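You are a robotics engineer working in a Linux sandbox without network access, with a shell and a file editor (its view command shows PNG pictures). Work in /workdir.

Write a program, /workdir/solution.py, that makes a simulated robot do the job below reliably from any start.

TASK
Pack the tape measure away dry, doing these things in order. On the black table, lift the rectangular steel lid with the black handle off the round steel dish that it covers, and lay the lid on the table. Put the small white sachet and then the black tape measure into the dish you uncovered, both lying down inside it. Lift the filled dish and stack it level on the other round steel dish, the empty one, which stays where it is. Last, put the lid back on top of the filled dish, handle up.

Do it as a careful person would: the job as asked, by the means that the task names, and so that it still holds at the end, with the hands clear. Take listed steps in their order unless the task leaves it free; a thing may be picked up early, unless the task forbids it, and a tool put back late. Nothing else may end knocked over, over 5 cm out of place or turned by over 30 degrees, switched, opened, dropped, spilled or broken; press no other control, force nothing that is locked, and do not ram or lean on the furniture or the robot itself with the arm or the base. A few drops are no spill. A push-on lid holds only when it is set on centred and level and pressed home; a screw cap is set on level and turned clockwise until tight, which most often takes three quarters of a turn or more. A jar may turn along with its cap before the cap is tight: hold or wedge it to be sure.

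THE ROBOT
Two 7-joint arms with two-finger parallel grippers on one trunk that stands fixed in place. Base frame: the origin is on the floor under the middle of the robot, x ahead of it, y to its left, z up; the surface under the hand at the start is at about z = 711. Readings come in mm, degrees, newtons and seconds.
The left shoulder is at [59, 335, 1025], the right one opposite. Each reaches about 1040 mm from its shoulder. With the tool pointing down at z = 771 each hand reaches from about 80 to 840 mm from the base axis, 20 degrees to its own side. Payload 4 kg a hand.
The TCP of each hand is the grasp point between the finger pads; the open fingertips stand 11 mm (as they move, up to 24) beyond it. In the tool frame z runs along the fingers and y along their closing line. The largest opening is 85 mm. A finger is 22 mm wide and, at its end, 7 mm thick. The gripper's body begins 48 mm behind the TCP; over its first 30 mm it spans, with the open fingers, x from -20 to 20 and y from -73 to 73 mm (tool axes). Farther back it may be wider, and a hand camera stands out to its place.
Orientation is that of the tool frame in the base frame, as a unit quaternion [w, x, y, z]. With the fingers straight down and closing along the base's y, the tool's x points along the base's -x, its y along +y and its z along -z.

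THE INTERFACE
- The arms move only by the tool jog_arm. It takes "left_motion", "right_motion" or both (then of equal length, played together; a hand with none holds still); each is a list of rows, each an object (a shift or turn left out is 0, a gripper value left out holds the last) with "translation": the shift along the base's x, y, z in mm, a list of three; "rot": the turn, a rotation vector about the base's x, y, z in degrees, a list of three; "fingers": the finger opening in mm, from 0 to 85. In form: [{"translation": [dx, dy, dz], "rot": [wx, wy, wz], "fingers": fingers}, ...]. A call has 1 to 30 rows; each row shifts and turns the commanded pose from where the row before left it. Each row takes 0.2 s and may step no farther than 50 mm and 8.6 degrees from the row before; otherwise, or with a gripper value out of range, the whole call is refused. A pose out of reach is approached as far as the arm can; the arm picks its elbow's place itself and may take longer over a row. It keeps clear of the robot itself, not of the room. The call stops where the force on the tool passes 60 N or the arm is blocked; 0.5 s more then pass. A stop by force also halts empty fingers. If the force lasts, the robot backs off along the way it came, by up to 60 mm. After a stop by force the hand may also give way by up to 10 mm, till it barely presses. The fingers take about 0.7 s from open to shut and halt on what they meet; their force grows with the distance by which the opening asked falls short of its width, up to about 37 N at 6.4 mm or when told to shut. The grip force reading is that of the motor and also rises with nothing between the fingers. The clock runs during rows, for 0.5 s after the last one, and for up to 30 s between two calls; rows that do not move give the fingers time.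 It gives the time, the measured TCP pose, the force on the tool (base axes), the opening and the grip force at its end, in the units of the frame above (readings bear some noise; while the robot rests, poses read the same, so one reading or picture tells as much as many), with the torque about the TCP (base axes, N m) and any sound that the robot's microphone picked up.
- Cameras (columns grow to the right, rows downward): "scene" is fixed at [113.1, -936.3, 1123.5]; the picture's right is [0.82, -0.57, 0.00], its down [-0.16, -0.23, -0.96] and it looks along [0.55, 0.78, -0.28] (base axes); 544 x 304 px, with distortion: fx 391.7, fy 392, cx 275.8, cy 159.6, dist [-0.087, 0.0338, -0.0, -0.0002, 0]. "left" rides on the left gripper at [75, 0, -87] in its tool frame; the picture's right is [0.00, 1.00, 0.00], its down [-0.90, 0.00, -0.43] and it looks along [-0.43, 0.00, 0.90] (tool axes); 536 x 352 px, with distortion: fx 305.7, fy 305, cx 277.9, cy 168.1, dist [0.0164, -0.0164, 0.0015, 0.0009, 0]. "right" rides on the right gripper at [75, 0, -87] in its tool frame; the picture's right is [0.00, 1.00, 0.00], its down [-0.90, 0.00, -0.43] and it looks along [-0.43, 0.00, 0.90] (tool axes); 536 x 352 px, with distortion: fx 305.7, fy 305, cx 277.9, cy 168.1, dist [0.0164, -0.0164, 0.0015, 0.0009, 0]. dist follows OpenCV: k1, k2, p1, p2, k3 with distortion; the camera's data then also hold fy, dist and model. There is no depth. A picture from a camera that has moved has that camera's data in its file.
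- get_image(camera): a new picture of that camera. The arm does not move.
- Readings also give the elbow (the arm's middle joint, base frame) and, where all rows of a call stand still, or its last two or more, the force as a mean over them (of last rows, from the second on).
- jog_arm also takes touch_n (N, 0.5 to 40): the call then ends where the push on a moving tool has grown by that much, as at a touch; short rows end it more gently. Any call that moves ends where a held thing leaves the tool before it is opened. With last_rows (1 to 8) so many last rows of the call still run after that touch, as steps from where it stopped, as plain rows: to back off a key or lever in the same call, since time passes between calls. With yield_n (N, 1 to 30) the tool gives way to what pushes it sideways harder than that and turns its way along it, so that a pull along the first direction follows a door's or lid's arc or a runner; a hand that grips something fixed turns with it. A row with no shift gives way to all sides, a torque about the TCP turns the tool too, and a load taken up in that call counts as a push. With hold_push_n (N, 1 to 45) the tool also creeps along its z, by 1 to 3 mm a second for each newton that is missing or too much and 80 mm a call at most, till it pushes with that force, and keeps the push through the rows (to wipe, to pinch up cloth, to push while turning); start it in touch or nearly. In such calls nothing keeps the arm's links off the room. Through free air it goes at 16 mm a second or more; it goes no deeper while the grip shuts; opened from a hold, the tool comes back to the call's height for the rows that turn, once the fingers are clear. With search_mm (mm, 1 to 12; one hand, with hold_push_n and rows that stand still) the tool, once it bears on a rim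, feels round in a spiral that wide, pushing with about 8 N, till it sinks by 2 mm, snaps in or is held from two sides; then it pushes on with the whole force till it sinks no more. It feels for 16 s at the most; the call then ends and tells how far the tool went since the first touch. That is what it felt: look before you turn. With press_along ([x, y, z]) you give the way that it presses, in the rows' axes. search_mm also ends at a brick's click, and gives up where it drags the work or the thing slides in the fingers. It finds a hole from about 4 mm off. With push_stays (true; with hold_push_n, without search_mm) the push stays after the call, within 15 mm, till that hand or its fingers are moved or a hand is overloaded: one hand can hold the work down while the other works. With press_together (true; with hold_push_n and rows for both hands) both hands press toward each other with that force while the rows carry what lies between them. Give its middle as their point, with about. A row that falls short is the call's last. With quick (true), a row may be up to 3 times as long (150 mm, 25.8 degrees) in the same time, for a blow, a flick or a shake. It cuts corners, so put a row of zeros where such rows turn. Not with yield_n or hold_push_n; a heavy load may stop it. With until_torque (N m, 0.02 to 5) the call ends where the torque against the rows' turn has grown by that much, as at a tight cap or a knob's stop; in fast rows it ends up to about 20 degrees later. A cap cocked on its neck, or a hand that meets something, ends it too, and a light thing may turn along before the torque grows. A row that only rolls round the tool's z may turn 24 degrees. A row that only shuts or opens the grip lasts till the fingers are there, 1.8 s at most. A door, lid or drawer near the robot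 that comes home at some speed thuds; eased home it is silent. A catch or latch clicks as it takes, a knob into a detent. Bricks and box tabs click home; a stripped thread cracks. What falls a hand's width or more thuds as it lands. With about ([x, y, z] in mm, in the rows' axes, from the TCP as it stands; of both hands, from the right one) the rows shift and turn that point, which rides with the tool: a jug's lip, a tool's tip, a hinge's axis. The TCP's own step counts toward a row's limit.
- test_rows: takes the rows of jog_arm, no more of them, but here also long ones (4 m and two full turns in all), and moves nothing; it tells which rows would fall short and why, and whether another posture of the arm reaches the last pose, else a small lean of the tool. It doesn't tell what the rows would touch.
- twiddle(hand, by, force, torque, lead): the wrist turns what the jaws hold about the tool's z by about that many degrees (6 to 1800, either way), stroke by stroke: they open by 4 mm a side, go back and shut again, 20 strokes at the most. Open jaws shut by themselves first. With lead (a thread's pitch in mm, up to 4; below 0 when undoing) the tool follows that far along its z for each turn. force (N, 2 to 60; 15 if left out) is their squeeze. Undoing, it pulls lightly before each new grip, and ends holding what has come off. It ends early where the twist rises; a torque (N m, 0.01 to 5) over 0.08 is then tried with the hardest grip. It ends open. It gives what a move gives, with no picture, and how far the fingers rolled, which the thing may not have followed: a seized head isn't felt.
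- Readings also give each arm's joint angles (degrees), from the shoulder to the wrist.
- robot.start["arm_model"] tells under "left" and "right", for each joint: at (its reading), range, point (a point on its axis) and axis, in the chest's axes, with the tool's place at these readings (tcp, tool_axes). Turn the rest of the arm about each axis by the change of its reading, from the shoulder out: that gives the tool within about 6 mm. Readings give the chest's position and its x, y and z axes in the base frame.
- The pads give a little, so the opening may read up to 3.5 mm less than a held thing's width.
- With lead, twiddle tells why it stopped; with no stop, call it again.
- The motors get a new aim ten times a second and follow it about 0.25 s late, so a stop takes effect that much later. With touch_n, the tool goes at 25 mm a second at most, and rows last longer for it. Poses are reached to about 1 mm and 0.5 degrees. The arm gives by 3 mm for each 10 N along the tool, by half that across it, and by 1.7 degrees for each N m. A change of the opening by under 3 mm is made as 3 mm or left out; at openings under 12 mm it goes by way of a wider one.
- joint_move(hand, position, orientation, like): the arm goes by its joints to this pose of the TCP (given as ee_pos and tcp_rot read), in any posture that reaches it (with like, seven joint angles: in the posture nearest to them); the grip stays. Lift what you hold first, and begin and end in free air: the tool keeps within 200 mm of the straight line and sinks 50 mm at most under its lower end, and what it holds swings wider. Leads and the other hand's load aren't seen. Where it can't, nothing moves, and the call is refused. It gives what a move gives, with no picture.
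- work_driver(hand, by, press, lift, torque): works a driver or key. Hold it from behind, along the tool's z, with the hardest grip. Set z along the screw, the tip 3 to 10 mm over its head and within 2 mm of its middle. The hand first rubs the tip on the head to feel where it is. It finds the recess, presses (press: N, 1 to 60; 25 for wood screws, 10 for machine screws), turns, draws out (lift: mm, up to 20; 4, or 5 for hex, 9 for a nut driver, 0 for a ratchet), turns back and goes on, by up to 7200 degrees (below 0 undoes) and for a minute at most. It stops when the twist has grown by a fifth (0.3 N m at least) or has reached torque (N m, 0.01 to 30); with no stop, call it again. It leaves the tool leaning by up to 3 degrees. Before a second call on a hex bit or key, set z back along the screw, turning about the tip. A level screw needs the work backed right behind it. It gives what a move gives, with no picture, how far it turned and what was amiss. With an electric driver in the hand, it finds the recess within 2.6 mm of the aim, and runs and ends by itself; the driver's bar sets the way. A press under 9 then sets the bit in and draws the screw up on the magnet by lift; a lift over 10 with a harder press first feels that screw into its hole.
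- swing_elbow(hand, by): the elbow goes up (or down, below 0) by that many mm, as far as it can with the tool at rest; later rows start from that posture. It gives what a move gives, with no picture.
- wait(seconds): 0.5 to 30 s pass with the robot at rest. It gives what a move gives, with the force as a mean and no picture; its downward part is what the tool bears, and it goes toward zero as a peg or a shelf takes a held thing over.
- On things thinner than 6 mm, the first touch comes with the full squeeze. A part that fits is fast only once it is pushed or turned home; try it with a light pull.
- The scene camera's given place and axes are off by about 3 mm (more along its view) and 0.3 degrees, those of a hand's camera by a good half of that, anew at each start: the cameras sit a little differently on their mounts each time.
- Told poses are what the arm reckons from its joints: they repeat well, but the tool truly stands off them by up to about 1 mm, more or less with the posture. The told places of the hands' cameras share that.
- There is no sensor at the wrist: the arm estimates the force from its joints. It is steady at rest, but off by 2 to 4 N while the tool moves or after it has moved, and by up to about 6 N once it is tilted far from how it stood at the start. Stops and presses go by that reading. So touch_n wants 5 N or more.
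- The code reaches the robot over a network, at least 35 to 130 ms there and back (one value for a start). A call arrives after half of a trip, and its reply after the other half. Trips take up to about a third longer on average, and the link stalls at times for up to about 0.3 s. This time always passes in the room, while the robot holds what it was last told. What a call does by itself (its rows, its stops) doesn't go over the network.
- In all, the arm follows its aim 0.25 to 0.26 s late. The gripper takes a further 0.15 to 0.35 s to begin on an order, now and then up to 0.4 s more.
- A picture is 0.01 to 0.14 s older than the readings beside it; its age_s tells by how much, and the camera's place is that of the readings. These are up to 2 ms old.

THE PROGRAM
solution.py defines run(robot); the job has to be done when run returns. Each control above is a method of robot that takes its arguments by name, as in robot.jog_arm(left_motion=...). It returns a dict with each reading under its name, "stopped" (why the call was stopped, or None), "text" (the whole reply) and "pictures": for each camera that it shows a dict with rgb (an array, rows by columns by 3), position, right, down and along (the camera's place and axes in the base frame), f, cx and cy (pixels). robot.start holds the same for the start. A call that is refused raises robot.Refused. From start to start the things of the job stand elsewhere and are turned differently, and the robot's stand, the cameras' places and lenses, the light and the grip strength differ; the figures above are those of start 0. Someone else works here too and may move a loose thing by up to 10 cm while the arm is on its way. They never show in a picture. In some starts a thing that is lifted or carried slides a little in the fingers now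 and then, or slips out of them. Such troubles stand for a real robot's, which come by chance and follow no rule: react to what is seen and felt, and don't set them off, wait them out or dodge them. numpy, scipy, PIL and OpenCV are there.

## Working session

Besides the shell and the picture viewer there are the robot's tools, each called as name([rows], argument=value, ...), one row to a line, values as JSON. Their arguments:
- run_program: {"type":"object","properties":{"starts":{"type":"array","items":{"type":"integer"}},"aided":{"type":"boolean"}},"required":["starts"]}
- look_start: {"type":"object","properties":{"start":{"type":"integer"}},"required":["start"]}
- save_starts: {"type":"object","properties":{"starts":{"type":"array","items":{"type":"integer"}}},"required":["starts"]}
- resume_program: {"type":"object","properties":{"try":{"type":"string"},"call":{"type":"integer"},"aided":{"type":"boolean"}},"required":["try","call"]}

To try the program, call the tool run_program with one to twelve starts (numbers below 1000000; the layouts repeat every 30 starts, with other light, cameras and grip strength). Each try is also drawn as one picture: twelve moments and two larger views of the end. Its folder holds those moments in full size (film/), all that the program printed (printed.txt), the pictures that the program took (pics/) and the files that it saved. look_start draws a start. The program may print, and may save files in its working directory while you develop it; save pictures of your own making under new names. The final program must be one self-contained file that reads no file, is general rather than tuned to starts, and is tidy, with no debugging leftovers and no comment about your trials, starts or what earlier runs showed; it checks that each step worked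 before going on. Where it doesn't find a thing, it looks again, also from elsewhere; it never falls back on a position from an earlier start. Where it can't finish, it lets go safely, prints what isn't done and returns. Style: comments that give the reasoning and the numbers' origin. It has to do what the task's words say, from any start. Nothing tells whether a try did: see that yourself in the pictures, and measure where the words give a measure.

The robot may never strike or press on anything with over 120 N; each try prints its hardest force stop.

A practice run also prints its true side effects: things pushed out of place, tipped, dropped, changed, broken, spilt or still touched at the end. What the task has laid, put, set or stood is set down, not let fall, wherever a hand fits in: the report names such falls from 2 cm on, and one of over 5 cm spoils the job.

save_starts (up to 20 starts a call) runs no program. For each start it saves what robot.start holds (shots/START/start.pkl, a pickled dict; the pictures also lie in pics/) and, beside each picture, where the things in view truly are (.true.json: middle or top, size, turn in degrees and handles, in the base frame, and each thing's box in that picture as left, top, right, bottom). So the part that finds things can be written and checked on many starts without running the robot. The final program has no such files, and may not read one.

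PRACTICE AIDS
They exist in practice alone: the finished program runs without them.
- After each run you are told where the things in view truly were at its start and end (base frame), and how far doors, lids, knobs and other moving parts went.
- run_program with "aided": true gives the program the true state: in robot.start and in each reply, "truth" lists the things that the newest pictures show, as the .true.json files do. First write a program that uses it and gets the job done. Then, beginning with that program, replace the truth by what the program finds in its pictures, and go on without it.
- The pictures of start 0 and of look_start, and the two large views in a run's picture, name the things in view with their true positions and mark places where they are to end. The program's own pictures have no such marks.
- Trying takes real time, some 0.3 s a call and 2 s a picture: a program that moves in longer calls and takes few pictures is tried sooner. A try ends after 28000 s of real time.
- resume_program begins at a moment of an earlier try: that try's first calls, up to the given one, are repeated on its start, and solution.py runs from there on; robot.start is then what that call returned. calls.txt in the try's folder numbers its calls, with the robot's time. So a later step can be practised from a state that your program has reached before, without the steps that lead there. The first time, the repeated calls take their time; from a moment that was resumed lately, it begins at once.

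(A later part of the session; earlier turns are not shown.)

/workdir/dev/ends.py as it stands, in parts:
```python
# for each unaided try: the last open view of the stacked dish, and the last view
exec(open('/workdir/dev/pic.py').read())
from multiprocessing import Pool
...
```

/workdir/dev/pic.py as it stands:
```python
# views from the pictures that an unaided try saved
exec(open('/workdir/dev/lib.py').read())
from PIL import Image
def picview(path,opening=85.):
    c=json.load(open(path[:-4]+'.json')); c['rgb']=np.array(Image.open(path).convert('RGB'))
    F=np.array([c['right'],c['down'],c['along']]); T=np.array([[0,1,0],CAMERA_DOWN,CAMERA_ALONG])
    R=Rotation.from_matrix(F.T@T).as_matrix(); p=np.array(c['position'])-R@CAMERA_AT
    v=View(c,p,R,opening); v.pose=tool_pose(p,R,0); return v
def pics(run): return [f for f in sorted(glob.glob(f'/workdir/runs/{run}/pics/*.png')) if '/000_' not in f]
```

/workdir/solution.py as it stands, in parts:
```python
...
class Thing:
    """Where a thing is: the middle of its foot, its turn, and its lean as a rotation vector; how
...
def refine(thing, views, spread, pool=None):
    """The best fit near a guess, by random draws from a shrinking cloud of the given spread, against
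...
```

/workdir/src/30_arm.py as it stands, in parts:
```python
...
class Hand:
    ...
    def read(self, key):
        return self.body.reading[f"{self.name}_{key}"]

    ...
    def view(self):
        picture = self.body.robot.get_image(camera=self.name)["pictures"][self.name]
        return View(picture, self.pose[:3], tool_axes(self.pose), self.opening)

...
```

View /workdir/dev/v.png

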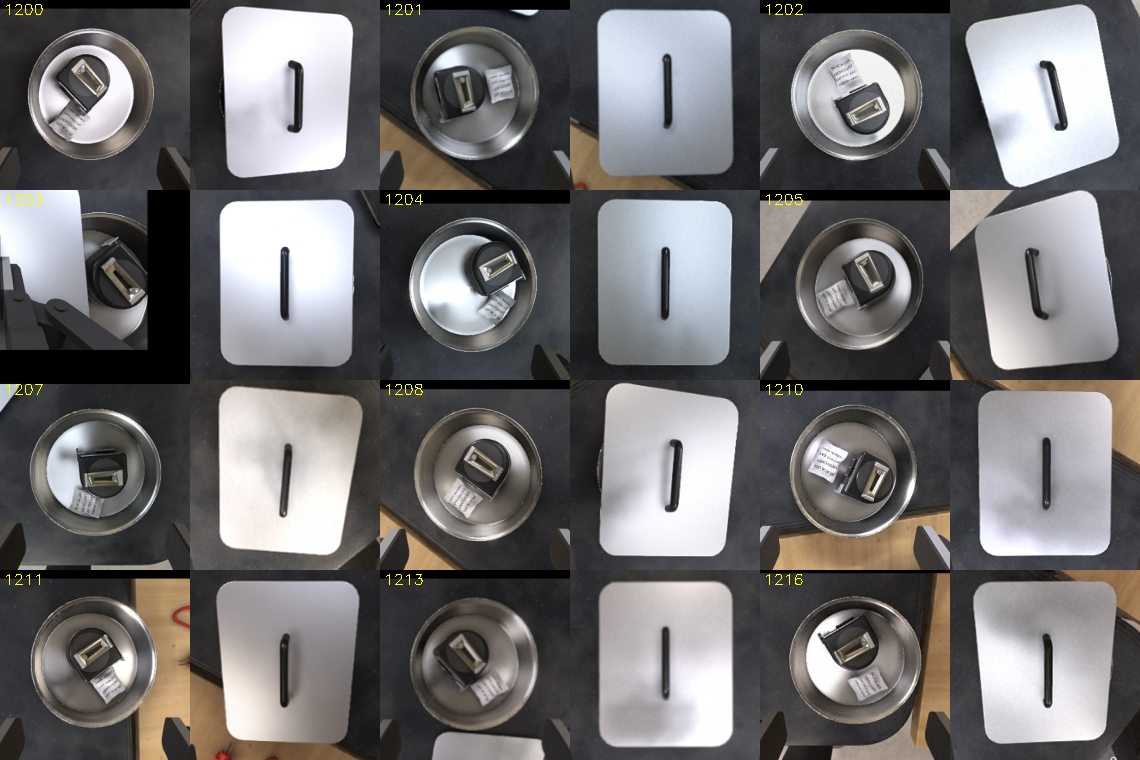

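```bash
cd /workdir && cat > dev/seq.py <<'E'
exec(open('/workdir/dev/pic.py').read())
np.set_printoptions(suppress=True,precision=0,linewidth=200)
run=sys.argv[1]; P=pics(run)
if len(sys.argv)==2:
    T=[l.split()[1] for l in open(f'/workdir/runs/{run}/calls.txt') if 'get_image' in l]
    print(' | '.join(f"{i} {float(T[i]):.0f}s {f.split('_')[-1][0]} "+','.join('%.0f'%x for x in picview(f).pose) for i,f in enumerate(P) if i>=12))
else:
    ims=[]
    for a in sys.argv[1:]:
        if '_' in a: run=a; P=pics(a); continue
        for i in a.split(','):
            im=cv2.resize(np.array(Image.open(P[int(i)]).convert('RGB')),(322,211),interpolation=cv2.INTER_AREA); cv2.putText(im,f'{run[-4:]}:{i}',(3,14),0,.5,(255,255,0),1); ims.append(im)
    ims+=[ims[0]*0]*(-len(ims)%4)
    Image.fromarray(np.vstack([np.hstack(ims[i:i+4]) for i in range(0,len(ims),4)])).save('/workdir/dev/v.png')
E
for r in 1203 1213 1204; do python3 dev/seq.py 037_start$r; echo; done
```

```text
12 99s l 884,260,814,-45,30,0 | 13 113s l 841,301,899,-45,24,-0 | 14 118s l 522,171,859,-75,25,0 | 15 122s l 883,112,854,-60,25,15 | 16 134s r 888,38,778,38,54,0 | 17 144s r 937,76,732,39,54,-0 | 18 148s r 937,77,793,39,54,-0 | 19 153s r 526,134,793,120,54,0 | 20 154s r 527,134,794,120,54,0 | 21 155s r 524,138,795,120,54,-0 | 22 169s r 566,64,859,120,25,0 | 23 173s r 478,-149,867,120,15,0 | 24 183s l 462,-114,810,-82,-0,0 | 25 189s l 464,-116,735,-83,0,0 | 26 192s l 463,-116,795,-83,0,-0 | 27 195s l 546,100,797,-60,0,-0 | 28 208s l 536,118,871,-60,5,-0 | 29 212s l 682,195,859,-60,25,-0 | 30 221s r 589,26,822,30,-0,22 | 31 226s r 576,53,751,30,0,22 | 32 229s r 576,53,811,30,0,22 | 33 231s r 617,59,812,17,0,22 | 34 233s r 660,65,811,3,-0,21 | 35 234s r 702,71,811,-10,0,22 | 36 244s r 672,112,889,-15,15,15 | 37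 266s l 676,183,877,-45,25,0 | 38 276s r 768,33,857,38,27,25 | 39 288s r 677,97,881,45,25,-0 | 40 298s l 856,289,813,-45,35,0 | 41 303s l 886,260,752,-45,35,-0 | 42 306s l 886,260,831,-45,35,-0 | 43 308s l 798,203,832,-53,35,-0 | 44 310s l 711,147,831,-60,35,-1 | 45 320s l 681,200,960,-60,25,-0

12 101s l 436,-128,814,-90,0,21 | 13 113s l 439,-132,912,-90,5,-0 | 14 117s l 782,87,859,-60,25,0 | 15 121s l 435,66,860,-90,25,-0 | 16 131s r 448,-25,805,113,24,-0 | 17 139s r 435,3,737,114,24,0 | 18 143s r 434,3,798,114,24,0 | 19 151s r 784,-17,859,60,25,-0 | 20 154s r 687,-47,920,60,25,0 | 21 157s r 783,-16,859,60,25,0 | 22 160s r 656,-44,860,60,25,-0 | 23 164s r 672,-13,808,52,18,-0 | 24 171s r 686,7,737,54,18,-0 | 25 181s r 771,-6,859,45,25,-0 | 26 184s r 644,-35,859,45,25,0 | 27 187s r 771,-6,860,45,25,-0 | 28 191s r 642,-34,859,45,25,0 | 29 194s r 672,-11,808,55,18,-0 | 30 203s r 685,8,737,56,18,0 | 31 212s r 784,-17,859,60,25,0 | 32 215s r 655,-44,860,60,25,0 | 33 218s r 784,-16,859,60,25,-0 | 34 221s r 656,-40,859,60,25,-0 | 35 224s r 672,-11,807,59,21,0 | 36 232s r 684,11,737,60,21,-0 | 37 235s r 684,12,797,60,21,-0 | 38 237s r 793,3,798,53,21,-0 | 39 248s r 783,-16,859,60,25,0 | 40 252s r 799,172,847,45,35,-0 | 41 263s l 834,269,808,-74,30,8 | 42 269s l 855,236,743,-73,30,8 | 43 273s l 855,235,804,-74,30,8 | 44 276s l 820,58,803,-27,29,8 | 45 290s l 763,65,860,-30,25,-0 | 46 294s l 584,-48,867,-30,15,-0 | 47 300s l 765,124,822,30,0,-22 | 48 305s l 778,101,751,30,-0,-22 | 49 310s l 778,101,811,30,-0,-22 | 50 312s l 740,82,811,28,-0,-22 | 51 314s l 702,62,812,26,-0,-22 | 52 315s l 664,43,812,24,-0,-22 | 53 316s l 625,24,812,22,-0,-22 | 54 318s l 587,5,811,20,-0,-22 | 55 329s l 571,-31,889,15,15,-15 | 56 338s l 441,-129,828,-89,0,0 | 57 344s l 441,-129,753,-89,0,0 | 58 347s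 l 441,-128,831,-89,0,-0 | 59 349s l 526,-96,832,-89,-0,-0 | 60 350s l 611,-62,832,-90,0,-0 | 61 360s l 611,2,966,-90,25,0

12 110s l 554,64,867,0,15,-0 | 13 114s l 826,-19,847,0,35,0 | 14 128s r 867,-64,789,46,45,-0 | 15 136s r 904,-29,736,46,45,-0 | 16 150s l 569,122,859,-75,25,0 | 17 154s l 852,41,910,-45,35,-0 | 18 157s l 564,87,867,-45,15,0 | 19 161s l 844,-4,854,-45,25,15 | 20 164s l 869,30,789,-45,45,-0 | 21 172s l 906,-9,736,-44,45,-0 | 22 176s l 906,-9,795,-44,45,-0 | 23 188s l 556,117,859,-60,25,-0 | 24 191s l 781,51,918,-60,25,0 | 25 194s l 557,116,859,-60,25,0 | 26 198s l 809,36,860,-45,25,-0 | 27 208s r 818,-34,802,41,30,-0 | 28 216s r 844,-13,737,41,30,0 | 29 220s r 843,-13,797,41,30,0 | 30 223s r 588,22,797,89,30,1 | 31 236s r 585,-1,859,90,25,-0 | 32 239s r 492,-134,859,90,25,0 | 33 256s l 491,-75,810,45,-0,-0 | 34 261s l 489,-73,734,45,0,-0 | 35 264s l 490,-73,795,45,-0,0 | 36 270s l 584,83,795,-90,0,0 | 37 272s l 584,83,795,-90,0,0 | 38 273s l 589,86,794,-90,0,-0 | 39 286s l 589,97,867,-90,15,-0 | 40 290s l 755,221,859,-75,25,0 | 41 299s r 512,126,822,50,-0,-22 | 42 303s r 528,108,753,50,0,-22 | 43 306s r 529,108,812,50,0,-22 | 44 318s r 565,64,842,45,5,-0 | 45 323s r 732,120,859,45,25,-0 | 46 332s l 635,144,820,-30,-0,-22 | 47 337s l 624,122,752,-30,0,-22 | 48 340s l 624,122,812,-30,0,-21 | 49 341s l 657,150,811,-21,-0,-22 | 50 343s l 692,178,812,-11,0,-22 | 51 344s l 725,204,811,-2,-0,-22 | 52 346s l 760,234,812,8,0,-22 | 53 355s l 737,203,888,0,15,-15 | 54 359s l 633,101,921,0,45,15 | 55 364s l 469,210,1031,0,25,-0 | 56 366s l 640,210,1030,0,25,-0 | 57 369s l 790,209,1030,0,33,0 | 58 383s r 470,-111,1031,-0,25,0 | 59 386s r 640,-112,1030,-0,25,0 | 60 389s r 790,-111,1030,0,33,-0 | 61 398s r 704,154,882,15,25,-0 | 62 415s l 655,186,865,80,-0,-22 | 63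 424s l 715,145,881,75,15,-15 | 64 433s l 542,272,827,-0,5,-0 | 65 438s l 548,272,753,-0,5,-0 | 66 441s l 548,272,835,-0,5,-0 | 67 443s l 622,237,835,-0,5,-0 | 68 444s l 694,201,835,0,5,-0 | 69 446s l 767,165,834,-0,5,-0 | 70 456s l 705,165,965,0,25,-0
```

```bash
cd /workdir && python3 dev/seq.py 037_start1203 36,37,38,39 037_start1213 22,24,30,36 037_start1204 53,54,61,63
```

```text
(no output)
```

View /workdir/dev/v.png

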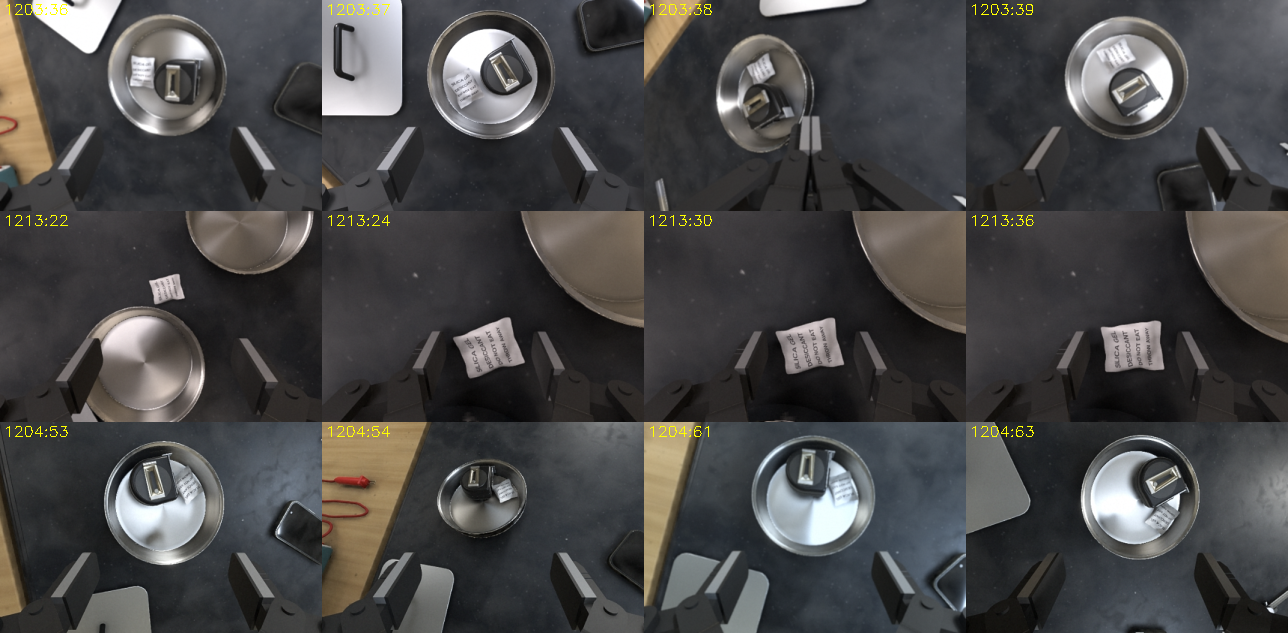

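```bash
cd /workdir && cmp solution.py dev/final_v4.py && python3 - <<'E'
exec(open('/workdir/dev/pic.py').read())
v=picview(pics('037_start1203')[39]); d=refine(Thing('dish',np.array([710.,141,725])),[v],(3,)*6); print('1203 dish tilt',round(d.tilt,1),'score',round(d.score,2))
E
```

```text
1203 dish tilt 1.5 score 0.94
```

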